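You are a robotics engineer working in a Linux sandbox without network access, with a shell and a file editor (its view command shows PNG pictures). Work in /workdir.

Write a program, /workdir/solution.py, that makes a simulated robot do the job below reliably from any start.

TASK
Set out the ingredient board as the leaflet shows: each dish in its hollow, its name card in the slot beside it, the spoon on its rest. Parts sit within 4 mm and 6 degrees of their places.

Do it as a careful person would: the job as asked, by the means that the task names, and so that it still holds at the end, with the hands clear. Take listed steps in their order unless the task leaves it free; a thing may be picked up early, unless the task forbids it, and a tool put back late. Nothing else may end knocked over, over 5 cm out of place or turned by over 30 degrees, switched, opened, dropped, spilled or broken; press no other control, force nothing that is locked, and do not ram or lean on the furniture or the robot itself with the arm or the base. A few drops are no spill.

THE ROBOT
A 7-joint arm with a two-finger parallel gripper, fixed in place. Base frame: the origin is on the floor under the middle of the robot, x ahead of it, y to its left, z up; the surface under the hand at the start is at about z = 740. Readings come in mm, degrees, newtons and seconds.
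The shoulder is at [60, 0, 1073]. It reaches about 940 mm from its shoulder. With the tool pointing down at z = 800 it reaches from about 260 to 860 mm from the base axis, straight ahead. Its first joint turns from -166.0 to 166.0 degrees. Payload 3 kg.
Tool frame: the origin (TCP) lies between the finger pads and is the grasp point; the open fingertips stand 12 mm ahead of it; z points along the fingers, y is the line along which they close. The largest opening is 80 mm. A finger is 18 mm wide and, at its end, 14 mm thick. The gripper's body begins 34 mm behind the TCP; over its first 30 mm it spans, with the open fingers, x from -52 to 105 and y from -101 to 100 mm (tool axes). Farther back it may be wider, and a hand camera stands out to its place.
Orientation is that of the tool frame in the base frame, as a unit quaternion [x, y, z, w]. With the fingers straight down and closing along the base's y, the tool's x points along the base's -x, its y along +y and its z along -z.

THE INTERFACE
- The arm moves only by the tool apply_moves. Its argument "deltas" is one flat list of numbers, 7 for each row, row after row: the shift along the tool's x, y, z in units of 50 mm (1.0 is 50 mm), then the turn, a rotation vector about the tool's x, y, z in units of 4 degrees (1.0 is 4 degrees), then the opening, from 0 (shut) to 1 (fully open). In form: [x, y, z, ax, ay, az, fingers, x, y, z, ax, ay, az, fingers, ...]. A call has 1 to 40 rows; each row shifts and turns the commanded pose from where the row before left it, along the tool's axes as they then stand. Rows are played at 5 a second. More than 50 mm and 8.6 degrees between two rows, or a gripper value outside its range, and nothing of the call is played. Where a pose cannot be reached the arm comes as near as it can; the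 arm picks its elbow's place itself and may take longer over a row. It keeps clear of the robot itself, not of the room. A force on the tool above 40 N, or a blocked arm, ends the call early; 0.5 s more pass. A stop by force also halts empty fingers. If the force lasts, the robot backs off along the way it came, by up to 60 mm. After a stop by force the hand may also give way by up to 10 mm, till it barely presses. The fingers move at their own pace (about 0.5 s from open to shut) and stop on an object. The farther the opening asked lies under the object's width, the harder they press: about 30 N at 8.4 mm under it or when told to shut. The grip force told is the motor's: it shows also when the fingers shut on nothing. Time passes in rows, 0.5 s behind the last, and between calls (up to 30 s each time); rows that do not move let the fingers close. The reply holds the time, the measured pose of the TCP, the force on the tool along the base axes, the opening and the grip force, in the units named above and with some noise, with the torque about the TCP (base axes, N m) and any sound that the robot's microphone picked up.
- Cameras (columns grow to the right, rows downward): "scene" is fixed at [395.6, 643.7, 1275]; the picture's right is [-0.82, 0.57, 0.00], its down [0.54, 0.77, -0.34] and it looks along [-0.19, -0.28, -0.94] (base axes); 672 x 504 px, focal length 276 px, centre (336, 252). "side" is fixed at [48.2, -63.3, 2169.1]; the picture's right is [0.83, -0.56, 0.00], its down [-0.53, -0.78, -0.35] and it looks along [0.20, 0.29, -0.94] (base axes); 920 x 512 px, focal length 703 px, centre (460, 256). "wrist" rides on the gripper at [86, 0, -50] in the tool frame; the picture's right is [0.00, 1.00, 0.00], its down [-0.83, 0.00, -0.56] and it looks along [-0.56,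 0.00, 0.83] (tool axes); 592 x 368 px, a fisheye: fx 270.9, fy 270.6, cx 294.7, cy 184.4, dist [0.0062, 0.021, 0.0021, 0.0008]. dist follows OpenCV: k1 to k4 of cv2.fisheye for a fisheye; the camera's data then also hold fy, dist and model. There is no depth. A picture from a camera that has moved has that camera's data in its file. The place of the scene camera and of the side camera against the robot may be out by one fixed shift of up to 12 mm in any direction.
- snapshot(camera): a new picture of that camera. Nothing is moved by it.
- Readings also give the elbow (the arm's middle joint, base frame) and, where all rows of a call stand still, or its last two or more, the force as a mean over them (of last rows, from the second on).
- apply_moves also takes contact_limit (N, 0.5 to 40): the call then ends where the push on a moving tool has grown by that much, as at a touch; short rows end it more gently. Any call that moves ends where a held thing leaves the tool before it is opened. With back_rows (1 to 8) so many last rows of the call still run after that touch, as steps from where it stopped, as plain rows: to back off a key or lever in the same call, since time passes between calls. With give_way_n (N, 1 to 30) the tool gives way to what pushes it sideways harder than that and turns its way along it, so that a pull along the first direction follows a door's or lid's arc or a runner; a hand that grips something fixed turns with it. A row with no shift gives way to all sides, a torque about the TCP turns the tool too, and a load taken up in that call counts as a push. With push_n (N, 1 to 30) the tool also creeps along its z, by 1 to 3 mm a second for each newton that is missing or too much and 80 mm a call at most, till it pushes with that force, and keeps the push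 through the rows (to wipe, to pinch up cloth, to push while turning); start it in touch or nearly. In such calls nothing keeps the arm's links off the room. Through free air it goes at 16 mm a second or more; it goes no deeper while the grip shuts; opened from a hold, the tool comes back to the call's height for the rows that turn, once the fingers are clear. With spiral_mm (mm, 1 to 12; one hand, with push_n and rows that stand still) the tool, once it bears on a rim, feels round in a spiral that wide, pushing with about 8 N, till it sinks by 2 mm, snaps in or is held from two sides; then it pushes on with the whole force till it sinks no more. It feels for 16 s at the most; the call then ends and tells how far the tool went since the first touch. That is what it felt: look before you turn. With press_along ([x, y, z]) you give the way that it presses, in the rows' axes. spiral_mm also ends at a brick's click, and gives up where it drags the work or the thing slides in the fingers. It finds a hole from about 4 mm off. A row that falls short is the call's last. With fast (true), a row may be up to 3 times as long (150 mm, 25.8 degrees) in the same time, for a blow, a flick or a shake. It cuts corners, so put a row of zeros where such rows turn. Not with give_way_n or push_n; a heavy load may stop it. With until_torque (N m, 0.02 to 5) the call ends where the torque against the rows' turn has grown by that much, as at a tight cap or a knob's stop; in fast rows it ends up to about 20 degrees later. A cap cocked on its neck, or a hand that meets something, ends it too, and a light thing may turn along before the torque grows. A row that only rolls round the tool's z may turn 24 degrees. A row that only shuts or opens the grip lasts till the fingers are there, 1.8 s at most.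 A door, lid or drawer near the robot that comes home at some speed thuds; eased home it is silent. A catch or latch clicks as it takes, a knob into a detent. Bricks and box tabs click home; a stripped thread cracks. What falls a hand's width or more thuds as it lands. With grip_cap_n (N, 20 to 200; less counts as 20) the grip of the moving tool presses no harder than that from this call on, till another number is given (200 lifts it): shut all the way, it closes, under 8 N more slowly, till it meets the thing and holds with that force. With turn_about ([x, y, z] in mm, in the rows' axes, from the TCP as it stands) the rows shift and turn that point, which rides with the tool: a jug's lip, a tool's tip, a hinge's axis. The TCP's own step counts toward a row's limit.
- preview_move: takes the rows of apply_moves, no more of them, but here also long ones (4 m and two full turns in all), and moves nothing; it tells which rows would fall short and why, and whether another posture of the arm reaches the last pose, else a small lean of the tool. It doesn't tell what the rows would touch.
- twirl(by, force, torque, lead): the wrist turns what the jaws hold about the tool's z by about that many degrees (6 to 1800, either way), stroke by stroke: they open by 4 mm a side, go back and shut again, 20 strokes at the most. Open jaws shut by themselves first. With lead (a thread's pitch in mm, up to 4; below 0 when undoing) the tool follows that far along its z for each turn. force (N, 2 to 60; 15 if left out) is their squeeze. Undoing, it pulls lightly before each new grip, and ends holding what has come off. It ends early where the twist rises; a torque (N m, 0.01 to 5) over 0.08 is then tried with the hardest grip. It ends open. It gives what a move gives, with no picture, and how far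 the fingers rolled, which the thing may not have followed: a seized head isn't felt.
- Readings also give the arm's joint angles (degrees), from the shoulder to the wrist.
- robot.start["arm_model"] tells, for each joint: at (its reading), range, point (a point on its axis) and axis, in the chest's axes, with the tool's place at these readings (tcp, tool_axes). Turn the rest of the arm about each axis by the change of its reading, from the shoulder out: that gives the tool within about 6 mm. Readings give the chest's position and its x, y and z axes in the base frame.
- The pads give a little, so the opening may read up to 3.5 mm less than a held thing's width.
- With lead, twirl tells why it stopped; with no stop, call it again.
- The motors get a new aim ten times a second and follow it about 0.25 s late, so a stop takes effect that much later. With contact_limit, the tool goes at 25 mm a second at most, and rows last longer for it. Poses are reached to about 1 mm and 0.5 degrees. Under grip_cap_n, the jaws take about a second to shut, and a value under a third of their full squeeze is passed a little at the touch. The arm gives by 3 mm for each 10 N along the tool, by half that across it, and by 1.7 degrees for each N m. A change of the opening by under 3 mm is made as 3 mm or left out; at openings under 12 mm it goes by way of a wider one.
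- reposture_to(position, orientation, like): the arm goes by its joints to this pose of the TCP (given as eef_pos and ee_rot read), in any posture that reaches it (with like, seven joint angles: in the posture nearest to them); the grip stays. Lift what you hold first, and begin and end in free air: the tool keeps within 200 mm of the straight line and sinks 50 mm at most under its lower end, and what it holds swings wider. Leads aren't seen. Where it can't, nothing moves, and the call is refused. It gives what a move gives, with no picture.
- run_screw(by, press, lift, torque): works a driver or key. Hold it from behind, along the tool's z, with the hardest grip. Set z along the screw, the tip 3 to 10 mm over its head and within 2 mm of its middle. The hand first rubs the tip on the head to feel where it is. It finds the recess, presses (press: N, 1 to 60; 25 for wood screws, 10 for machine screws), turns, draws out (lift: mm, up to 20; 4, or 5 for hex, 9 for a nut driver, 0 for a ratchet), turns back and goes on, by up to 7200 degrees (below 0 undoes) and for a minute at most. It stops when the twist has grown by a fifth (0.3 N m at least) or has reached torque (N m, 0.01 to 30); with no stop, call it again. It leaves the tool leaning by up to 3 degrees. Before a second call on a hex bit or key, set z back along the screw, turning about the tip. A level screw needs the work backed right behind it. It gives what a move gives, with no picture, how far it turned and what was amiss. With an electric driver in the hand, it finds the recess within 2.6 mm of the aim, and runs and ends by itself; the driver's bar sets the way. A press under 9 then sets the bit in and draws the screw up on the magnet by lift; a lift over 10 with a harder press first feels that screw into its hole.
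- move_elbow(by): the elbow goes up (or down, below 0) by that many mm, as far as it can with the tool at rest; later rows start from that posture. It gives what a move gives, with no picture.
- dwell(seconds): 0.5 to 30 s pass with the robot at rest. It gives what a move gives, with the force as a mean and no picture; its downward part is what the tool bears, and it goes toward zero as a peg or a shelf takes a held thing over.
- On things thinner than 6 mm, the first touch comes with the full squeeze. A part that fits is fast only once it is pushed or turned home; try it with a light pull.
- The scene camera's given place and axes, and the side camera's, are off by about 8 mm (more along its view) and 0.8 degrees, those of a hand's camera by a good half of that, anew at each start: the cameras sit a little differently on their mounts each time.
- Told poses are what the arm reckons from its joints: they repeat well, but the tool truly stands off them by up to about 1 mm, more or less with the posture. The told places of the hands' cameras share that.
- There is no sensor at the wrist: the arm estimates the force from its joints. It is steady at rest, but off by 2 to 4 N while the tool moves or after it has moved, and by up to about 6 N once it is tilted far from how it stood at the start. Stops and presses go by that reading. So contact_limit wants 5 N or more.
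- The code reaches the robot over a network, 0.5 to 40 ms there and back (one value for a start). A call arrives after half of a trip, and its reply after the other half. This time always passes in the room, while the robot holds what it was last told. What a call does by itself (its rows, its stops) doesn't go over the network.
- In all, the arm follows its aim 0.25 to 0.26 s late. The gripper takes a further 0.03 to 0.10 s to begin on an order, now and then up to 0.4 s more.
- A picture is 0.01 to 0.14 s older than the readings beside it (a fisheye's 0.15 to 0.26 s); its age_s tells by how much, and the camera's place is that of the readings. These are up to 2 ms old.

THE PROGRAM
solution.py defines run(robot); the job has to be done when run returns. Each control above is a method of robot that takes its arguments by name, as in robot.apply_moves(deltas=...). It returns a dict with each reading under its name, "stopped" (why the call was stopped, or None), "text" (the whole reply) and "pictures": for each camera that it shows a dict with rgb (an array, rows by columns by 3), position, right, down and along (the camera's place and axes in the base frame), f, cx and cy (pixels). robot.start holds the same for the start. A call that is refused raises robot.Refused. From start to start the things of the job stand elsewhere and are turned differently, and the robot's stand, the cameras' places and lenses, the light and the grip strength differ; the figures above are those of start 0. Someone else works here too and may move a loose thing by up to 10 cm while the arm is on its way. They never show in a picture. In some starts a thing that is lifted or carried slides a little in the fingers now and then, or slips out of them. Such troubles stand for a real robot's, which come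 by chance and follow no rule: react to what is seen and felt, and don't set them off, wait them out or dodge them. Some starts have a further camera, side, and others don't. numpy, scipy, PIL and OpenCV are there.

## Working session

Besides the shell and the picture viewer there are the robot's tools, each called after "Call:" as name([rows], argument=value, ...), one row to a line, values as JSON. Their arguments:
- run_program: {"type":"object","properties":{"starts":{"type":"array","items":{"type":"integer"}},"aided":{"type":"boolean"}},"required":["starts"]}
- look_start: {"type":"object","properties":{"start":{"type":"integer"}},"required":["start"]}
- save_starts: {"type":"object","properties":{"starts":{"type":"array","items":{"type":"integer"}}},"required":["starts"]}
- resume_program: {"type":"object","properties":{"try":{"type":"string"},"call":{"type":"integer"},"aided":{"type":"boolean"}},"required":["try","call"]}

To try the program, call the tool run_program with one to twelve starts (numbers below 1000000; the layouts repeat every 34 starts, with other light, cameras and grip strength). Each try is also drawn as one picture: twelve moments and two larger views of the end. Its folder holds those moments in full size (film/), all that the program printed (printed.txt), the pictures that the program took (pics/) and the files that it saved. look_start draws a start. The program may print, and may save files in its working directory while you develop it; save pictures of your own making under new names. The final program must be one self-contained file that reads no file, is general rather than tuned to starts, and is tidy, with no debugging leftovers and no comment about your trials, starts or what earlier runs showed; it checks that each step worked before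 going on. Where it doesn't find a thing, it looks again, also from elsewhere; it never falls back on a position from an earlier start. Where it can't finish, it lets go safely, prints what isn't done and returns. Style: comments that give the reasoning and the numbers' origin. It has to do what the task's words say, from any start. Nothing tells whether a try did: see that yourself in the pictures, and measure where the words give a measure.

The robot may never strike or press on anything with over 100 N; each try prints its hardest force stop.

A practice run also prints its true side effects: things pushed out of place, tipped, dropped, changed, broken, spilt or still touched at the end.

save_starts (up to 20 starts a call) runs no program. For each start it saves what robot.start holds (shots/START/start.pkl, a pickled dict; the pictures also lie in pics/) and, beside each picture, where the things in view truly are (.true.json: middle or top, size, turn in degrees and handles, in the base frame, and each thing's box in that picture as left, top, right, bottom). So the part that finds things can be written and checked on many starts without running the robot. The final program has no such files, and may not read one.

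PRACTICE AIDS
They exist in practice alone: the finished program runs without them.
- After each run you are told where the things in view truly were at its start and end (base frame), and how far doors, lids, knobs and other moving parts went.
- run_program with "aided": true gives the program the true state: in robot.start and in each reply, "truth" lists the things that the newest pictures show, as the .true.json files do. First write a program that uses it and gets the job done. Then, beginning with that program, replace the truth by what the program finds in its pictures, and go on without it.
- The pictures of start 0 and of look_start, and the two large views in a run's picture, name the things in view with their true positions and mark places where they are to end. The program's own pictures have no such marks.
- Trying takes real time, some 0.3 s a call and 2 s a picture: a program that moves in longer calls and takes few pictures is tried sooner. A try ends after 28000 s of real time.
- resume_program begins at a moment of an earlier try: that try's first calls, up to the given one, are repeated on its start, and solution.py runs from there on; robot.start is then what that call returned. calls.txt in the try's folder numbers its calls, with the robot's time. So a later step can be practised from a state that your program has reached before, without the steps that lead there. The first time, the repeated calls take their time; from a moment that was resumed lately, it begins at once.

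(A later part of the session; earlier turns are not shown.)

```bash
cd /workdir && ls && wc -l src/*.py && cat build.sh && cat src/p6_job.py
```

```text
__pycache__
build.sh
dev
pics
runs
shots
solution.py
src
src_023
start0
v
  109 src/p1_head.py
  193 src/p2_geom.py
  137 src/p3_arm.py
  204 src/p4a_board.py
  106 src/p4b_outline.py
  354 src/p5_things.py
  446 src/p6_job.py
 1549 total
#!/bin/sh
# usage: build.sh [extra dev files]
cd /workdir && cat src/p*.py "$@" > solution.py && python -m py_compile solution.py && wc -l solution.py


# ---------------------------------------------------------------------------------------------
# The job
# ---------------------------------------------------------------------------------------------

# Stands for the hand, as (x, y, z, yaw, pitch) in the table's frame: the board's, with y away from
# the robot. Near and far, turned and pitched, the first ones show up each error of the mount.
OVER_BOARD = (0, 0, 1000, 0, 34)
ROUND_BOARD = ((0, 0, 950, 0, 0), (-100, 60, 885, 0, 15), (0, 0, 980, 70, 20), (0, 0, 980, -70, 20),
               (100, 60, 885, 0, 15))
FACING_LEAFLET = (0, 100, 990, 0, -15)
OPEN_AIR = (0, 0, 1000, 0, 10)   # the hand may stray by 200 mm from here while the arm changes posture
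OVER_TRAYS = ((370, 60, 985, 0, 34), (340, -110, 960, 0, 12), (-340, -110, 960, 0, 12), (-370, 60, 985, 0, 34))
OVER_TABLE = (*OVER_TRAYS[:2], ROUND_BOARD[0], OVER_BOARD, *OVER_TRAYS[2:])
ROUND_SPOT = ((0, 30, 960, 0, 25), (-90, -40, 930, -35, 10), (90, -40, 930, 35, 10))
OVER_SPOT = ((60, 20, 975, 20, 28), (0, -40, 950, 0, 12), (-60, 20, 975, -20, 28))
STAND_CHANGES = ((0, 30, 0, 0, -15), (0, 0, 0, 0, 0), (40, 0, -20, 25, -8), (-40, 0, -20, -25, -8),
                 (0, -50, 20, 0, -5))   # one for each attempt at a thing

CARD_ASIDE = 14.0                # a carried card waits this far beside its slot, so as not to hide it
# Where to try a card that meets the slot's edge, along and across it: it has 1.1 and 0.7 mm of play.
SLOT_TRIES = ((0, 0), (0, 0), (1.4, 0), (-1.4, 0), (0, 0.9), (0, -0.9), (1.4, 0.9), (-1.4, -0.9),
              (1.4, -0.9), (-1.4, 0.9), (2.8, 0), (-2.8, 0))


class Job:
    def __init__(self, robot):
        self.arm = Arm(robot)
        self.first_views = [View(picture, self.arm.tool if camera == "wrist" else None)
                            for camera, picture in robot.start["pictures"].items()]
        self.dishes, self.cards = [Dish(name) for name in NAMES], [Card(name) for name in NAMES]
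        self.spoon = Spoon()
        self.things = self.dishes + self.cards + [self.spoon]
        self.planner = Planner(self.things)
        self.board, self.done = None, []
        self.taken_at, self.board_lost = None, False
        self.not_there = []          # (thing, spot) for each close look that did not bear out a distant one

    def work(self):
        self.find_board()
        self.planner.leaflet = find_leaflet(self.look_from(*FACING_LEAFLET), self.table)
        self.survey(self.things, [self.look_from(*stand) for stand in OVER_TRAYS])

        # Low before tall and far before near, so that less is in the hand's way.
        def low_and_far(thing):
            return thing.height, -np.linalg.norm(thing.place(self.board).p - SHOULDER)

        order = sorted(self.dishes, key=low_and_far) + sorted(self.cards, key=low_and_far) + [self.spoon]
        turns = dict.fromkeys(order, 3)
        # The dishes are reviewed before the cards go in, since those leave little room to mend them.
        for stage in (order[:len(self.dishes)], order):
            while left := [thing for thing in stage if thing not in self.done and turns[thing]]:
                for thing in left:
                    turns[thing] -= 1
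                    self.set_out(thing)
                self.review()

    # ---- Moving and looking

    @property
    def table(self):
        away = self.board.R[:, 1] @ level(bearing(self.board.p)) > 0
        return self.board @ upright(np.zeros(3), 0 if away else 180)

    def travel(self, goal, step=45.0, within=5.0):
        """Up to the goal's height, or to that of the empty hand's travel, and then across."""
        self.arm.rise(min(goal.p[2], TRAVEL_Z))
        self.arm.go(goal, step, within)

    def look_at(self, tool):
        """A view from this pose, drawn back as far as the reach and the leaflet ask."""
        tool = within_reach(tool)
        while self.planner.leaflet_gap(tool) < 15:
            tool = tool.shifted(-5 * self.table.R[:, 1])
        self.travel(tool, within=40.0)   # a view carries its true pose, so falling short does no harm
        return self.arm.look()

    def stand(self, x, y, z, yaw, pitch):
        table = self.table
        return Pose(at_height(table.point([x, y, 0]), z), pointing_down(table.yaw + 90 + yaw, pitch))

    def look_from(self, *stand):
        return self.look_at(self.stand(*stand))

    def untwist(self):
        if self.arm.twisted:
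            self.travel(self.stand(*OPEN_AIR), within=40.0)
            self.arm.untwist()

    def look_aslant(self, card, tool):
        """A view from 60 mm beside a card, on the robot's side if the arm folds that far. Edge-on,
        the card's ends hardly show."""
        side = level(card.yaw + 90)
        inward = -60 * side * np.sign(side @ level(bearing(card.p)))
        cramped = ARM_STRETCH - spare_reach(tool.shifted(inward)) < ARM_FOLDED
        return self.look_at(tool.shifted(-inward if cramped else inward))

    # ---- Finding the board

    def find_board(self):
        """Find the board by its empty slots. The first time, calibrate the hand camera on them."""
        empty = [card.name for card in self.cards if card not in self.done]
        known, self.board_lost = self.board, False
        self.arm.opening = FULL_OPENING
        self.board = known or rough_board(self.first_views)
        for _ in range(3):
            views = [self.look_from(*OVER_BOARD)]
            self.board = match_slots(views[0], self.board)
            views += [self.look_from(*stand) for stand in ROUND_BOARD]
            board, mount, agreeing = fit_board(views, self.board, known and self.arm.mount, empty)
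            if agreeing >= max(2 * len(empty), 3):
                break
            self.board = known or rough_board(views)
        else:
            raise Trouble("the board's slots were not found")
        if known is None:
            rgb, seen = views[0].plan(board, 200, 150, 4)
            self.arm.mount, self.arm.board_hue = mount, np.median(hues(rgb[seen]), 0)
        for thing in self.done:
            thing.pose = thing.place(board)
        self.board = board

    def board_is_there(self, view):
        """Whether a view shows an empty slot, or a thing that was set out, where it should be."""
        places = {thing: thing.place(self.board) for thing in self.done}
        near = sorted(places, key=lambda thing: np.linalg.norm(places[thing].p - view.tool.p))[:4]
        return (any(slot_ends(view, slot_frame(self.board, card.name), 3.0) is not None
                    for card in self.cards if card not in self.done)
                or any(self.sits_well(thing, self.sight(thing, [view], places[thing], thing.standing)) for thing in near))

    # ---- Finding the things

    def sight(self, thing, views, guess, spread, least_support=None):
        """The thing as these views show it near a guess, or None if they do not."""
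        seen = max((fit_outline(thing, views, pose, spread, pose.shifted(UP * thing.pivot), thing.hidden)
                    for pose in thing.guesses(guess, spread)), key=lambda seen: seen.support)
        return seen if seen.support >= (least_support or thing.least_support) and seen.views > 0.15 * len(views) else None

    def survey(self, wanted, views, middle=None, fallen=False):
        """Give poses to those of the wanted things that the views show: round a middle, or anywhere."""
        table = self.table
        area = upright(at_height(table.p if middle is None else middle, TRAY_Z), table.yaw)
        half, found = (600, 260) if middle is None else (200, 200), []
        for thing in wanted:
            thing.pose = None
            # Food can pass for a card, and any dark card for the black one, so these choose later.
            rank = isinstance(thing, Card) * (1 if thing.name in CARD_HUES else 2)
            for rise in thing.perches if fallen else (0,):
                for guess in thing.candidates(views, area.shifted(UP * rise), half):
                    seen = self.examine(thing, views, guess, fallen)
                    if seen:
                        found.append((rank, -seen.support * seen.views ** 0.5, len(found), thing, seen.pose))
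        for *_, thing, pose in sorted(found):
            if thing.pose is None and not any(other.pose and thing.clashes(pose, other) for other in self.things):
                thing.pose = pose

    def examine(self, thing, views, guess, fallen):
        """The thing near a guess, as the distant views that show it best have it, or None."""
        if sum(other is thing and np.linalg.norm(spot - guess.p) < 15 for other, spot in self.not_there) > 1:
            return None
        if (np.abs(self.board.local(guess.p)[:2]) < BOARD_HALF).all():
            guess = guess.shifted(UP * (BOARD_Z - TRAY_Z))
        views = best_views(thing, views, guess)
        seen = self.sight(thing, views, guess, thing.standing, FAINT)
        least = 1.3 * seen.support if seen else FAINT   # a pose free to tilt always fits a little better
        for pose in thing.falls(guess) if fallen else ():
            askew = self.sight(thing, views, pose, thing.fallen, least)
            if askew:
                seen, least = askew, askew.support
        # The dishes' rims are all alike; the other outlines are those of a colour.
        return seen if seen and (not isinstance(thing, Dish) or thing.has_its_colour(views, seen.pose)) else None

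    def look_round(self, spot, stands, change):
        over = [*self.table.local(spot)[:2], 0, 0, 0]
        return [self.look_from(*np.add(stand, over) + change) for stand in stands]

    def search(self, thing, last_seen, change):
        """Look for a thing from three sides round where it was, and then all over the table. The
        change is added to each stand, so that no two searches see the same."""
        self.arm.opening = FULL_OPENING
        if last_seen is not None:
            views = self.look_round(last_seen, ROUND_SPOT, change)
            self.survey([thing], views, last_seen, fallen=True)
        if thing.pose is None:
            views = self.look_round(self.board.p, OVER_TABLE, change)
            self.survey([thing], views, fallen=True)
        if thing.pose is not None and thing.pose.tilt > 5:
            # From one side alone, a rim that leans to the camera looks like one that leans away.
            self.survey([thing], views + self.look_round(thing.pose.p, OVER_SPOT, change), thing.pose.p, fallen=True)
        if thing.pose is None:
            raise Trouble("it is nowhere to be seen")

    def see_again(self, thing, views):
        """Refine a thing's pose on close views, of which the last has to show it."""
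        spread = thing.fallen if isinstance(thing, Dish) and thing.pose.tilt > 5 else thing.standing
        before, seen = thing.pose, self.sight(thing, views[-1:], thing.pose, spread)
        if seen is None:
            thing.pose = None
            self.not_there.append((thing, before.p))
            raise Trouble("it is not where it was")
        thing.pose = (self.sight(thing, views, seen.pose, spread) or seen).pose
        if abs(wrap(thing.pose.yaw - before.yaw)) > 90:
            raise Trouble("it lies the other way round")

    # ---- One thing from its tray to its place

    def set_out(self, thing):
        last_seen = None
        for change in STAND_CHANGES:
            try:
                self.untwist()
                if self.board_lost:
                    self.find_board()
                if thing.pose is None:
                    self.search(thing, last_seen, change)
                last_seen = thing.pose.p
                hold = self.take(thing)
                last_seen = None
                self.put(thing, hold)
                last_seen = thing.pose.p
                self.inspect(thing)
                self.done.append(thing)
                return
            except Trouble as trouble:
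                print(f"{thing.label}: {trouble}")
                if last_seen is None:
                    last_seen = self.arm.tool.p
                self.let_go(thing)

    def take(self, thing):
        """Grip a thing and lift it. Returns the tool's pose in the thing's frame."""
        arm = self.arm
        grip, hold = self.planner.grip(thing, thing.place(self.board), attitude(arm.aim)[0])
        stance = thing.pose.inverse() @ grip
        arm.opening = thing.approach
        axis = thing.pose.R[:, 2]
        hover = Pose(at_height(grip.p + 90 * axis, max(TRAVEL_Z, grip.p[2] + 50)), grip.R)
        views = [self.look_aslant(thing.pose, hover) if isinstance(thing, Card) else self.look_at(hover)]
        self.see_again(thing, views)

        # The last look is from as close as is safe, since someone may move the thing meanwhile.
        axis = thing.pose.R[:, 2]
        near = (thing.pose @ stance).shifted(axis * 30)
        arm.go(Pose(at_height(near.p, max(near.p[2], RIMS_Z + 30)), near.R))
        if near.p[2] < arm.aim.p[2] - 2:
            arm.go(near)
        views.append(arm.look())
        self.see_again(thing, views)
        grip = centred(thing.pose @ stance, views[-1])
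        arm.go(grip.shifted(axis * 25), 10.0)
        if arm.feel(grip):
            short = (arm.tool.p - grip.p) @ axis + 1.0
            if short > 7:
                self.planner.bumps.append(grip.p)
                raise Trouble("a finger met something on the way down")
            arm.go(grip.shifted(axis * short))
            hold = hold.shifted(UP * short)
        arm.set_opening(0)
        if not 1.0 < arm.width < 10.0:
            thing.pose = None
            raise Trouble(f"the fingers shut to {arm.width} mm, which is not its thickness")
        self.taken_at = arm.aim
        lean = np.cross(UP, axis) / max(np.hypot(*axis[:2]), 1e-9) * thing.pose.tilt
        arm.rise(RIMS_Z + thing.headroom + hold.p[2] + 0.5 * thing.pose.tilt, 15.0)
        if thing.pose.tilt > 10:
            arm.go(within_reach(Pose(arm.aim.p, turn(-lean) @ arm.aim.R), 1.0))
        return hold

    def carry(self, thing, goal, hold, aside=0.0):
        """Bring a held thing over a goal for the tool, just clear of the rims, and look."""
        height = RIMS_Z + thing.headroom + hold.p[2]
        self.arm.rise(height, 15.0)
        self.arm.go(within_reach(Pose(at_height(goal.p + aside, height), goal.R), 1.0), 30.0)
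        view = self.arm.look()
        if not self.arm.holding:
            raise Trouble("it slipped out of the fingers")
        return view

    def put(self, thing, hold):
        """Set the held thing in its place, let go and rise."""
        arm, place = self.arm, thing.place(self.board)
        stance, _ = self.planner.stance(thing, place, hold, False, attitude(arm.aim)[0])
        aside = thing.outward(self.board) * CARD_ASIDE if isinstance(thing, Card) else 0.0
        view = self.carry(thing, stance @ hold, hold, aside)
        # What is held hides part of the board, so a second look is taken from nearer its middle.
        if not self.board_is_there(view):
            inward = 40 * level(angle_of(self.board.p - place.p))
            self.board_lost = not self.board_is_there(self.carry(thing, stance @ hold, hold, inward))
            if self.board_lost:
                raise Trouble("the board is not where it was")
            view = self.carry(thing, stance @ hold, hold, aside)
        if isinstance(thing, Card):
            self.insert(thing, stance, hold, view)
        else:
            hold = thing.held(view, hold)
            arm.go((stance @ hold).shifted(UP * (LONGEST_SLIDE + HOLLOW_DEPTH)), 20.0)
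            arm.feel((stance @ hold).shifted(-UP * 4))
        if not arm.holding:
            raise Trouble("it slipped out of the fingers")
        if isinstance(thing, Card):
            arm.set_opening(thing.loose)     # opening pads flick a card, so it first settles between them
        arm.set_opening(thing.release)
        thing.pose = place
        arm.rise(TRAVEL_Z)

    def insert(self, card, stance, hold, view):
        """Lower the held card half way into its slot; let go there, it drops in upright."""
        arm, slot = self.arm, slot_frame(self.board, card.name)
        outward = card.outward(self.board)
        for count, (along, across) in enumerate(SLOT_TRIES):
            if count:
                view = self.carry(card, stance @ hold, hold, outward * CARD_ASIDE)
            shift = card.end_shift(view, view.tool @ hold.inverse())
            # The grip is good to 2 mm. More means a slide, and so may a miss at the first try.
            if shift is None or abs(shift) > 2.2 or count == 1:
                self.grip_afresh(card, (stance @ hold).shifted(UP * (SLOT_DEPTH - card.drop) + outward * 5.5))
                view = self.carry(card, stance @ hold, hold, outward * CARD_ASIDE)
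                shift = card.end_shift(view, view.tool @ hold.inverse()) or 0.0
            hold = hold.shifted(np.array([-shift, 0.0, 0.0]))
            aim = (slot_as_seen(view, slot) or slot).point([along, across, 0.0])
            goal = centred(stance @ hold, view).shifted(aim - slot.p)
            arm.go(goal.shifted(UP * 40), 20.0)
            arm.go(goal.shifted(UP * 11), 15.0)
            if not arm.feel(goal, 1.5) or arm.tool.p[2] < goal.p[2] + 2:
                return
        raise Trouble("it does not go into its slot")

    def grip_afresh(self, card, standing):
        """Stand the held card on the board between loose fingers, and grip it as was planned."""
        arm = self.arm
        arm.go(standing.shifted(UP * (LONGEST_SLIDE + 3)), 20.0)
        if not arm.feel(standing.shifted(-UP * 5), 2.0):
            raise Trouble("it did not come to stand on the board")
        arm.set_opening(card.release)
        arm.go(standing, 4.0)
        arm.set_opening(0)

    def let_go(self, thing):
        """After a trouble: put a thing that is still held back where it was, and rise."""
        arm = self.arm
        if arm.opening == 0:
            arm.look()
            if arm.holding and thing.pose is not None:
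                self.travel(Pose(at_height(self.taken_at.p, TRAVEL_Z), self.taken_at.R), 30.0)
                arm.go(self.taken_at.shifted(UP * (LONGEST_SLIDE + 15)), 20.0)
                arm.feel(self.taken_at.shifted(-UP * 4))
            else:
                thing.pose = None
            arm.set_opening(thing.release)
        arm.rise(TRAVEL_Z)

    def withdraw(self):
        """Set down whatever is still held, just where the hand is, and lift the hand clear."""
        arm = self.arm
        arm.aim = arm.tool
        if arm.holding:
            arm.feel(Pose(at_height(arm.aim.p, TABLE_Z + FINGER_TIP), arm.aim.R))
            arm.set_opening(Dish.release)
        arm.rise(TRAVEL_Z)

    # ---- Checking

    def sits_well(self, thing, seen):
        """Within 3.3 mm and 4.2 degrees: what the task allows, less what the measure may be out.
        Height is the least sure measure, and whatever rides on an edge is 8 mm or more too high. A
        card that is low enough is in its slot, which holds it to 1.3 mm."""
        if seen is None:
            return False
        off = thing.place(self.board).inverse() @ seen.pose
        middle = UP * thing.height / 2
        miss = off.point(middle) - middle
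        askew = 0.0 if isinstance(thing, Dish) else abs(wrap(off.yaw))
        return np.linalg.norm(miss[:2]) < thing.leeway and abs(miss[2]) < 5.0 and max(off.tilt, askew) < 4.2

    def inspect(self, thing):
        """Make sure, from over its place, that a thing sits well. A leaning card is set upright."""
        place = thing.place(self.board)
        for drags_left in range(6, -1, -1):
            self.arm.opening = 40.0
            over = self.arm.aim
            views = [self.look_at(over)]
            if isinstance(thing, Card):
                views.append(self.look_aslant(place, over))
            seen = self.sight(thing, views, place, thing.seated, thing.seated_support)
            thing.pose = seen and seen.pose
            if self.sits_well(thing, seen):
                return
            if not (isinstance(thing, Card) and seen and drags_left):
                break
            self.straighten(thing)
        self.board_lost = not any(map(self.board_is_there, views))
        raise Trouble("it does not sit well in its place")

    def straighten(self, card):
        """Drag a leaning card upright by its top edge: beside its dish there is no room to grip it.

        The foot of a leaning card lies at the slot's other wall, so the top is dragged to that wall.
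        """
        arm, place = self.arm, card.place(self.board)
        lean = card.pose.R[:, 2] @ place.R[:, 1]
        back = -np.sign(lean) * place.R[:, 1]
        off = SLOT_PLAY + (CARD[2] - SLOT_DEPTH) * np.clip(abs(lean), 0.08, 0.14)
        # One finger's tip bears on the card, and the other keeps away from the dish.
        top = place.shifted(UP * CARD[2] - off * back + 4 * card.outward(self.board))
        press = self.planner.press(card, top, attitude(arm.aim)[0])
        arm.opening = 0.0
        self.travel(within_reach(Pose(at_height(press.p, TRAVEL_Z), press.R), 1.0))
        arm.go(press.shifted(UP * (SLOT_DEPTH + 5)), 20.0)
        arm.feel(press.shifted(-UP * 6), 1.5)
        if abs(arm.tool.p[2] - press.p[2]) > 4:
            raise Trouble("it does not stand on the floor of its slot")
        arm.go(arm.tool.shifted(-UP * 1.0), 1.0)  # the arm's give makes this a push of 3 N
        arm.go(arm.aim.shifted(back * (off + SLOT_PLAY + 0.2)), 1.5)
        arm.rise(TRAVEL_Z)

    def review(self):
        """Look over the whole board once more, and closer at whatever seems amiss."""
        self.arm.opening = FULL_OPENING
        views = [self.look_from(x, y, 930, yaw, 15) for x, y, yaw in
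                 ((-120, 90, 0), (-120, -70, -40), (120, -70, 40), (120, 90, 0))]
        for thing in list(self.done):
            place = thing.place(self.board)
            near = sorted(views, key=lambda view: np.linalg.norm(view.pose.p - place.p))[:3]
            if not self.sits_well(thing, self.sight(thing, near, place, thing.seated, thing.seated_support)):
                try:
                    self.untwist()
                    grip, _ = self.planner.grip(thing, place, attitude(self.arm.aim)[0])
                    self.travel(within_reach(Pose(at_height(grip.p, TRAVEL_Z), grip.R), 1.0))
                    self.inspect(thing)
                except Trouble as trouble:
                    print(f"{thing.label}: {trouble}")
                    self.done.remove(thing)
                    self.let_go(thing)


def run(robot):
    job = Job(robot)
    try:
        job.work()
    except (Trouble, robot.Refused) as trouble:
        print(f"Stopped: {trouble}")
        with suppress(Trouble, robot.Refused):
            job.withdraw()
    left = [thing.label for thing in job.things if thing not in job.done]
    print("Not in place: " + ", ".join(left) if left else "The board is set out.")
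```

```bash
cd /workdir && cat src/p1_head.py src/p2_geom.py src/p3_arm.py
```

```text
"""Set out the ingredient board as its leaflet shows: the dishes, then the name cards, then the spoon.

The fixed cameras only say roughly where the board is. The hand camera is then calibrated on the
board's seven slots and does all the measuring. Every thing is looked at again just before it is
gripped, in the hand before it is set down, and in its place afterwards.

Units are mm, degrees and newtons; positions are in the robot's base frame unless said otherwise.
"""
from contextlib import suppress
from dataclasses import dataclass
from functools import cached_property
from itertools import product

import cv2
import numpy as np
from scipy import ndimage
from scipy.optimize import least_squares
from scipy.spatial.transform import Rotation

# ---------------------------------------------------------------------------------------------
# The things, as measured in calibrated hand-camera pictures and by touch
# ---------------------------------------------------------------------------------------------

TABLE_Z = 740.0                  # given with the task
TRAY_Z = TABLE_Z + 4.0           # the trays' floor, on which the dishes and the cards stand
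BOARD_Z = TABLE_Z + 17.7         # the board's top
BOARD_HALF = (220.0, 165.0)
HOLLOW_DEPTH = 10.0
SLOT_DEPTH = 10.0
SLOT_LENGTH = 48.3
SLOT_PLAY = 0.7                  # of a card in its slot, to either side
SLOT_ENDS = ((-SLOT_LENGTH / 2, 0.0, 0.0), (SLOT_LENGTH / 2, 0.0, 0.0))

# The leaflet's plan, in the board's axes: x to the right, y to the back, the spoon rest in front.
HOLLOWS = {"tomato": (-125, 88), "potato": (0, 60), "chilli": (125, 88), "ginger": (-164.5, -3),
           "onion": (164.5, -3), "fenugreek": (-68.7, -65.6), "carrot": (68.7, -65.6)}
SLOTS = {"tomato": (-125, 145.5), "potato": (0, 145.5), "chilli": (125, 145.5),
         "ginger": (-175, -65.5), "onion": (175, -65.5), "fenugreek": (-54.8, -145.5),
         "carrot": (50, -145.5)}
REST = (152.0, -145.8)           # the spoon's middle; its bowl points along the board's x
REST_RISE = 7.3                  # the floor of the rest's forks over the board's top
NAMES = tuple(HOLLOWS)


@dataclass(frozen=True)
class DishSize:
    radius: float                # over the rim
    height: float
    line_radius: float           # of the dark line that the glass rim shows as
    line_height: float


LARGE = DishSize(60.0, 54.0, 58.3, 53.0)
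SMALL = DishSize(38.0, 42.0, 36.5, 41.0)
SIZES = {name: LARGE if name in ("potato", "fenugreek", "carrot") else SMALL for name in NAMES}
# The lean at which the fingers carry a dish level: the slope of its wall and its sag in the pads.
LEANS = {"tomato": 8.5, "potato": 10.0, "chilli": 12.0, "ginger": 12.4, "onion": 8.5,
         "fenugreek": 10.0, "carrot": 10.0}

CARD = (46.0, 2.6, 42.0)         # length, thickness, height; the name is on both faces

SPOON_HALF = 62.5
SPOON_HANDLE = 7.0               # its width
SPOON_BOWL = (45.0, 17.5, 11.5)  # the bowl's middle along the spoon, and its half axes
SPOON_RISE = 7.0                 # the handle's underside over the tray, in its cradle there
SPOON_THICK = 5.0

# Colours as hues (see hues) less the board's own, which takes out the light's and camera's cast.
FOOD_HUES = {"tomato": (0.51, -0.08), "potato": (-0.23, 0.01), "chilli": (-0.33, 0.24),
             "ginger": (-0.26, 0.09), "onion": (-0.27, -0.23), "fenugreek": (-0.78, 0.24),
             "carrot": (0.14, 0.02)}
# A card's top edge, lit from above, its face, lit by the wood round it, and the spread about them.
CARD_HUES = {"tomato": ((0.55, -0.15), (0.95, 0.15), 0.27), "potato": ((-0.1, 0.7), (0.07, 1.6), 0.24),
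             "ginger": ((-0.58, -0.68), (-0.3, -0.42), 0.27),
             "onion": ((0.1, -0.7), (0.45, -0.85), 0.36), "fenugreek": ((-0.8, 0.24), (-0.56, 0.5), 0.28),
             "carrot": ((0.3, 0.36), (0.5, 1.1), 0.22)}
CARD_BLUR = 0.2                  # how far its colour spreads beyond a card's faces in a close view
SPOON_HUES = ((-0.18, 0.02), (-0.15, 0.08), 0.065)
FAINT = 0.18                     # the least support for an outline in a distant view (see Sighting)
PROFILE_STEP = 0.25              # between the samples of a profile across an outline

# The leaflet is an A3 sheet that leans back. Its three dark pictures, as (left, right, bottom,
# top) from the sheet's lower left corner, show where it stands.
LEAFLET = (420.0, 297.0)
LEAFLET_LEAN = 29.0
LEAFLET_PANELS = ((15, 135.5, 151, 226), (148.5, 270.5, 30, 109), (282.7, 404.3, 18, 110))

# ---------------------------------------------------------------------------------------------
# The robot, from its description and its arm model
# ---------------------------------------------------------------------------------------------

SHOULDER = np.array([60.0, 0.0, 1073.0])
ARM_STRETCH = 719.4              # shoulder to wrist with the elbow straight: 326.6 + 392.8
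ARM_FOLDED = 215.0               # the same with the elbow shut, with 25 mm to spare
WRIST_BACK, WRIST_ASIDE = 207.0, 88.0   # from the TCP to the wrist's middle
WRIST_MIDDLE, WRIST_RANGE = 45.0, 164.0  # the last joint's range, as the tool's heading less its bearing
FULL_OPENING = 80.0
FINGER_TIP = 12.0
PAD_TIP = (9.0, 8.9, 9.25)       # the black pad's outer corner, in a finger whose face is at y = 0
TOUCH = 6.0                      # the force reading wanders by 2 to 4 N while the tool moves
RIMS_Z = BOARD_Z - HOLLOW_DEPTH + LARGE.height   # nothing but the leaflet stands higher
TRAVEL_Z = RIMS_Z + 83.0         # the empty hand travels here, with a good view of what is under it
LONGEST_SLIDE = 15.0             # a thing that slid farther in the fingers would have left them
UP = np.array([0.0, 0.0, 1.0])


class Trouble(Exception):
    """A step did not work; the message says what was seen or felt."""


# ---------------------------------------------------------------------------------------------
# Geometry and cameras
# ---------------------------------------------------------------------------------------------

def wrap(angle):
    return (angle + 180.0) % 360.0 - 180.0


def level(angle):
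    """The horizontal unit vector at this angle from the base's x."""
    return np.array([np.cos(np.radians(angle)), np.sin(np.radians(angle)), 0.0])


def angle_of(vector):
    return float(np.degrees(np.arctan2(vector[1], vector[0])))


def turn(rotvec):
    return Rotation.from_rotvec(np.asarray(rotvec, float), degrees=True).as_matrix()


def rotvec_of(matrix):
    return Rotation.from_matrix(matrix).as_rotvec(degrees=True)


def at_height(point, z):
    return np.array([point[0], point[1], z], float)


@dataclass
class Pose:
    """A frame: its origin p, and its axes as the columns of R."""
    p: np.ndarray
    R: np.ndarray

    def __matmul__(self, other):
        return Pose(self.p + self.R @ other.p, self.R @ other.R)

    def inverse(self):
        return Pose(-self.R.T @ self.p, self.R.T)

    def point(self, local):
        return self.p + np.asarray(local, float) @ self.R.T

    def local(self, point):
        return (np.asarray(point, float) - self.p) @ self.R

    def shifted(self, by):
        return Pose(self.p + by, self.R)

    def nudged(self, step):
        """Moved by three shifts and three turns along its own axes."""
        return self @ Pose(np.asarray(step[:3], float), turn(step[3:6]))

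    @property
    def yaw(self):
        return angle_of(self.R[:, 0])

    @property
    def tilt(self):
        return float(np.degrees(np.arccos(min(1.0, abs(self.R[2, 2])))))


def upright(point, yaw=0.0):
    return Pose(np.asarray(point, float), turn(UP * yaw))


def pointing_down(heading, pitch=0.0):
    """Fingers down, with the hand camera behind them looking toward heading. A pitch raises the
    camera's side of the hand; at 34 degrees the camera looks straight down."""
    return turn(UP * heading) @ turn([0, pitch, 0]) @ np.diag([-1.0, 1.0, -1.0])


def leaning(R, toward, angle):
    """R leant so that downward fingers point by this angle toward a horizontal direction."""
    return turn(np.cross(toward, UP) * angle) @ R


def bearing(point):
    """The direction of a point as seen from the shoulder."""
    return angle_of(point - SHOULDER)


def box_corners(low, high):
    return np.array([[x, y, z] for x in (low[0], high[0]) for y in (low[1], high[1])
                     for z in (low[2], high[2])], float)


def finger_corners(side, opening):
    """A finger in the tool's axes: 14 mm thick over its pad, flaring to 27 mm at the body."""
    return np.array([[x, side * (opening / 2 + y), z] for x in (-9.5, 9.5)
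                     for y, z in ((0, 12), (14, 12), (15, -6), (27, -24), (27, -34), (0, -34))])


class View:
    """One picture with its camera. A hand camera's view also has the tool's pose and opening."""

    def __init__(self, picture, tool=None, opening=FULL_OPENING, board_hue=(0.0, 0.0)):
        self.rgb = np.asarray(picture["rgb"], np.float32)
        u, _, vt = np.linalg.svd(np.array([picture[k] for k in ("right", "down", "along")], float).T)
        self.told = Pose(np.array(picture["position"], float), u @ vt)
        self.focal = np.array([picture["f"], picture.get("fy", picture["f"])])
        self.centre = np.array([picture["cx"], picture["cy"]])
        self.fisheye = np.array(picture["dist"]) if picture.get("model") == "fisheye" else None
        self.tool, self.opening, self.board_hue = tool, opening, np.float32(board_hue)
        self.mount(np.zeros(6))

    def mount(self, error):
        """Allow for the camera sitting off its told place (shifts and turns in its own axes)."""
        self.pose = self.told.nudged(error)
        self._open = None
        return self

    @cached_property
    def shade(self):
        """The logarithm of the brightness."""
        return np.log(self.rgb.max(-1) + 6.0)

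    @cached_property
    def hue(self):
        return hues(cv2.GaussianBlur(self.rgb, (0, 0), 0.7)) - self.board_hue

    def project(self, points, pose=None):
        q = (pose or self.pose).local(points)
        if self.fisheye is None:
            return self.centre + self.focal * q[..., :2] / np.maximum(q[..., 2:], 1e-3)
        r = np.hypot(q[..., 0], q[..., 1]) + 1e-9
        theta = np.arctan2(r, q[..., 2])
        bent = theta * np.polyval([*self.fisheye[::-1], 1.0], theta ** 2)
        return self.centre + self.focal * q[..., :2] * (bent / r)[..., None]

    def _open_pixels(self):
        """The pixels that show the room: inside the lens's circle and not hidden by the hand."""
        if self._open is None:
            rows, cols = self.rgb.shape[:2]
            mask = np.zeros((rows, cols), np.uint8)
            mask[3:-3, 3:-3] = 1
            if self.tool is not None:
                v, u = np.mgrid[:rows, :cols]
                mask[np.hypot(u - self.centre[0], v - self.centre[1]) > 1.07 * self.focal[0]] = 0
                hand = np.zeros_like(mask)
                edge = np.linspace(-101, 101, 15)
                body = [[x, y, -34.0] for x, ys in ((22, edge), (-52, edge[::-1])) for y in ys]
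                cv2.fillPoly(hand, [self.project(self.tool.point(body)).round().astype(np.int32)], 1)
                for side in (-1, 1):
                    pixels = self.project(self.tool.point(finger_corners(side, self.opening)))
                    cv2.fillConvexPoly(hand, cv2.convexHull(pixels.round().astype(np.int32)), 1)
                mask[cv2.dilate(hand, np.ones((9, 9), np.uint8)) > 0] = 0
            self._open = mask
        return self._open

    def read(self, pixels, image=None):
        """The picture's values at these pixels, and which of them show the room."""
        shape = pixels.shape[:-1]
        flat = pixels.reshape(-1, 2).astype(np.float32)
        count = len(flat)
        grid = np.zeros((-(-count // 1000) * 1000, 2), np.float32)  # remap wants a 2-D map
        grid[:count] = np.clip(flat, -10, 10000)
        grid = grid.reshape(-1, 1000, 2)
        image = self.rgb if image is None else image
        values = cv2.remap(image, grid, None, cv2.INTER_LINEAR).reshape(-1, *image.shape[2:])[:count]
        seen = cv2.remap(self._open_pixels(), grid, None, cv2.INTER_NEAREST).ravel()[:count] > 0
        return values.reshape(shape + image.shape[2:]), seen.reshape(shape)

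    def sample(self, points, image=None):
        return self.read(self.project(points), image)

    def plan(self, frame, half_x, half_y, step, image=None):
        """The picture laid onto a frame's xy plane; rows run along y and columns along x."""
        return self.sample(frame.point(plan_grid(half_x, half_y, step)), image)


def plan_grid(half_x, half_y, step):
    x, y = np.meshgrid(*(np.arange(-round(h / step), round(h / step) + 1) * step
                         for h in (half_x, half_y)))
    return np.stack([x, y, np.zeros_like(x)], -1)


def plan_point(shape, index, step):
    """The place, in the plan's own frame, of a plan's (row, column)."""
    return np.array([index[1] - shape[1] // 2, index[0] - shape[0] // 2, 0.0]) * step


def peak(score):
    return np.unravel_index(int(np.argmax(score)), score.shape)


def hues(rgb):
    """log(red/green) and log(green/blue): shade leaves them alone, a colour cast only shifts them."""
    logs = np.log(np.asarray(rgb, np.float32) + 4.0)
    return np.stack([logs[..., 0] - logs[..., 1], logs[..., 1] - logs[..., 2]], -1)



# ---------------------------------------------------------------------------------------------
# The arm
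# ---------------------------------------------------------------------------------------------

def attitude(tool):
    """A tool pose's heading, counted within the last joint's range, and its lean in that heading."""
    axis = np.cross(-UP, tool.R[:, 2])
    lean = axis / (np.linalg.norm(axis) + 1e-12) * tool.tilt
    middle = bearing(tool.p) + WRIST_MIDDLE
    heading = middle + wrap(angle_of(-(turn(-lean) @ tool.R)[:, 0]) - middle)
    return heading, turn(-UP * heading) @ lean


def spare_reach(tool):
    """How far the arm is from being stretched straight at this pose."""
    z = tool.R[:, 2]
    span = tool.p - WRIST_BACK * z - SHOULDER
    return ARM_STRETCH - np.hypot(span @ z, np.linalg.norm(np.cross(span, z)) - WRIST_ASIDE)


def spare_roll(tool):
    """How far the last joint is from the end of its range at this pose."""
    return WRIST_RANGE - abs(wrap(attitude(tool)[0] - bearing(tool.p) - WRIST_MIDDLE))


def within_reach(tool, spare=15.0):
    """The pose, drawn toward the robot as far as it takes to leave the elbow a little bent."""
    for _ in range(20):
        tool = tool.shifted(-max(spare - spare_reach(tool), 0.0) * level(bearing(tool.p)))
    return tool


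def eased(count):
    """The share of a move done after each row, at least count rows, starting and ending gently."""
    rows = np.arange(1, count + 1 + (2 if count > 1 else 0))
    speed = np.minimum(np.minimum(rows, rows[::-1]) / 3.0, 1.0)
    return np.cumsum(speed) / speed.sum()


class Arm:
    """Moves to poses in the base frame, keeps the latest readings and takes hand-camera views."""

    def __init__(self, robot):
        self.robot = robot
        self.mount, self.board_hue = np.zeros(6), np.zeros(2)
        self._read(robot.start)
        self.aim, self.opening = self.tool, self.width

    def _read(self, reply):
        self.tool = Pose(np.array(reply["eef_pos"], float), Rotation.from_quat(reply["ee_rot"]).as_matrix())
        self.width, self.joints, self.stopped = reply["gripper_width"], reply["joint angles"], reply["stopped"]

    def _play(self, poses, **options):
        """Pass through poses a row apart. Returns False if the robot ended the move early."""
        for first in range(0, len(poses), 40):
            deltas = []
            for pose in poses[first:first + 40]:
                row = self.aim.inverse() @ pose
                deltas += [*row.p / 50, *rotvec_of(row.R) / 4, min(self.opening / FULL_OPENING, 1.0)]
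                self.aim = pose
            self._read(self.robot.apply_moves(deltas=[float(d) for d in deltas], **options))
            if self.stopped:
                self.aim = self.tool
                return False
        # Rows count from the robot's own aim, which drifts from ours by up to 1 mm, while a pose is
        # met to 0.5 mm: a third of each small miss is put down to drift.
        miss = self.aim.inverse() @ self.tool
        share = 0.35 if np.linalg.norm(miss.p) < 3 else 1.0
        self.aim = self.aim.nudged(share * np.concatenate([miss.p, rotvec_of(miss.R)]))
        return True

    def _way(self, goal, step, swing):
        """Poses along the straight line to a goal, bent inward where that would be out of reach.
        Heading and lean are blended apart, so the wrist turns the way its range allows and a held
        dish stays level."""
        (heading, lean), (end_heading, end_lean) = attitude(self.aim), attitude(goal)
        turning = np.hypot(end_heading - heading, np.linalg.norm(end_lean - lean))
        count = int(np.ceil(max(np.linalg.norm(goal.p - self.aim.p) / step, turning / swing, 1)))
        spare = min(spare_reach(self.aim), spare_reach(goal), 15.0) - 0.1
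        while True:
            poses = [within_reach(Pose(self.aim.p + s * (goal.p - self.aim.p),
                                       turn(UP * (heading + s * (end_heading - heading)))
                                       @ turn(lean + s * (end_lean - lean)) @ pointing_down(0)), spare)
                     for s in eased(count)]
            rows = [before.inverse() @ after for before, after in zip([self.aim] + poses, poses)]
            if all(np.linalg.norm(row.p) < 48 and np.linalg.norm(rotvec_of(row.R)) < 8.4 for row in rows):
                return poses         # the robot's limits for a row are 50 mm and 8.6 degrees
            count += 1

    def go(self, goal, step=45.0, within=5.0):
        """Move through free air, by at most step mm a row, and make sure of arriving."""
        if not self._play(self._way(goal, step, 8.0) + [goal]):
            raise Trouble(f"a move was stopped: {self.stopped}")
        miss = goal.inverse() @ self.tool
        if np.linalg.norm(miss.p) > within or np.linalg.norm(rotvec_of(miss.R)) > 0.6 * within:
            raise Trouble("the arm could not reach a pose")

    def feel(self, goal, step=3.0):
        """Move slowly until the goal is reached or something is touched. True on a touch."""
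        return not self._play(self._way(goal, step, 2.0), contact_limit=TOUCH)

    def rise(self, z, step=25.0):
        """Go straight up to this height, if the tool is lower."""
        if self.aim.p[2] < z - 2:
            self.go(within_reach(Pose(at_height(self.aim.p, z), self.aim.R), 1.0), step)

    @property
    def twisted(self):
        """The arm places its elbow itself, and over many moves that can creep round till a joint is
        at its stop. In the plain posture the third joint stays within 45 degrees."""
        return abs(self.joints[2]) > 55

    def untwist(self):
        """Back to the plain posture, with the elbow over the line from the shoulder to the hand."""
        tool, joints = self.tool, self.joints
        plain = [bearing(tool.p), 20, 0, joints[3], 0, joints[5], bearing(tool.p) - attitude(tool)[0]]
        with suppress(self.robot.Refused):
            self._read(self.robot.reposture_to(position=tool.p.tolist(), like=[float(a) for a in plain],
                                               orientation=Rotation.from_matrix(tool.R).as_quat().tolist()))
        self.aim = self.tool

    def set_opening(self, opening):
        self.opening = opening
        self._play([self.aim] * 3)

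    @property
    def holding(self):
        """Shut on nothing the fingers read 0, and on the thinnest thing here about 2."""
        return self.opening == 0 and self.width > 1.0

    def look(self):
        """A hand-camera view. The camera's picture is up to 0.26 s old, so the arm rests first."""
        self._read(self.robot.dwell(seconds=0.5))
        picture = self.robot.snapshot(camera="wrist")["pictures"]["wrist"]
        return View(picture, self.tool, self.width, self.board_hue).mount(self.mount)
```

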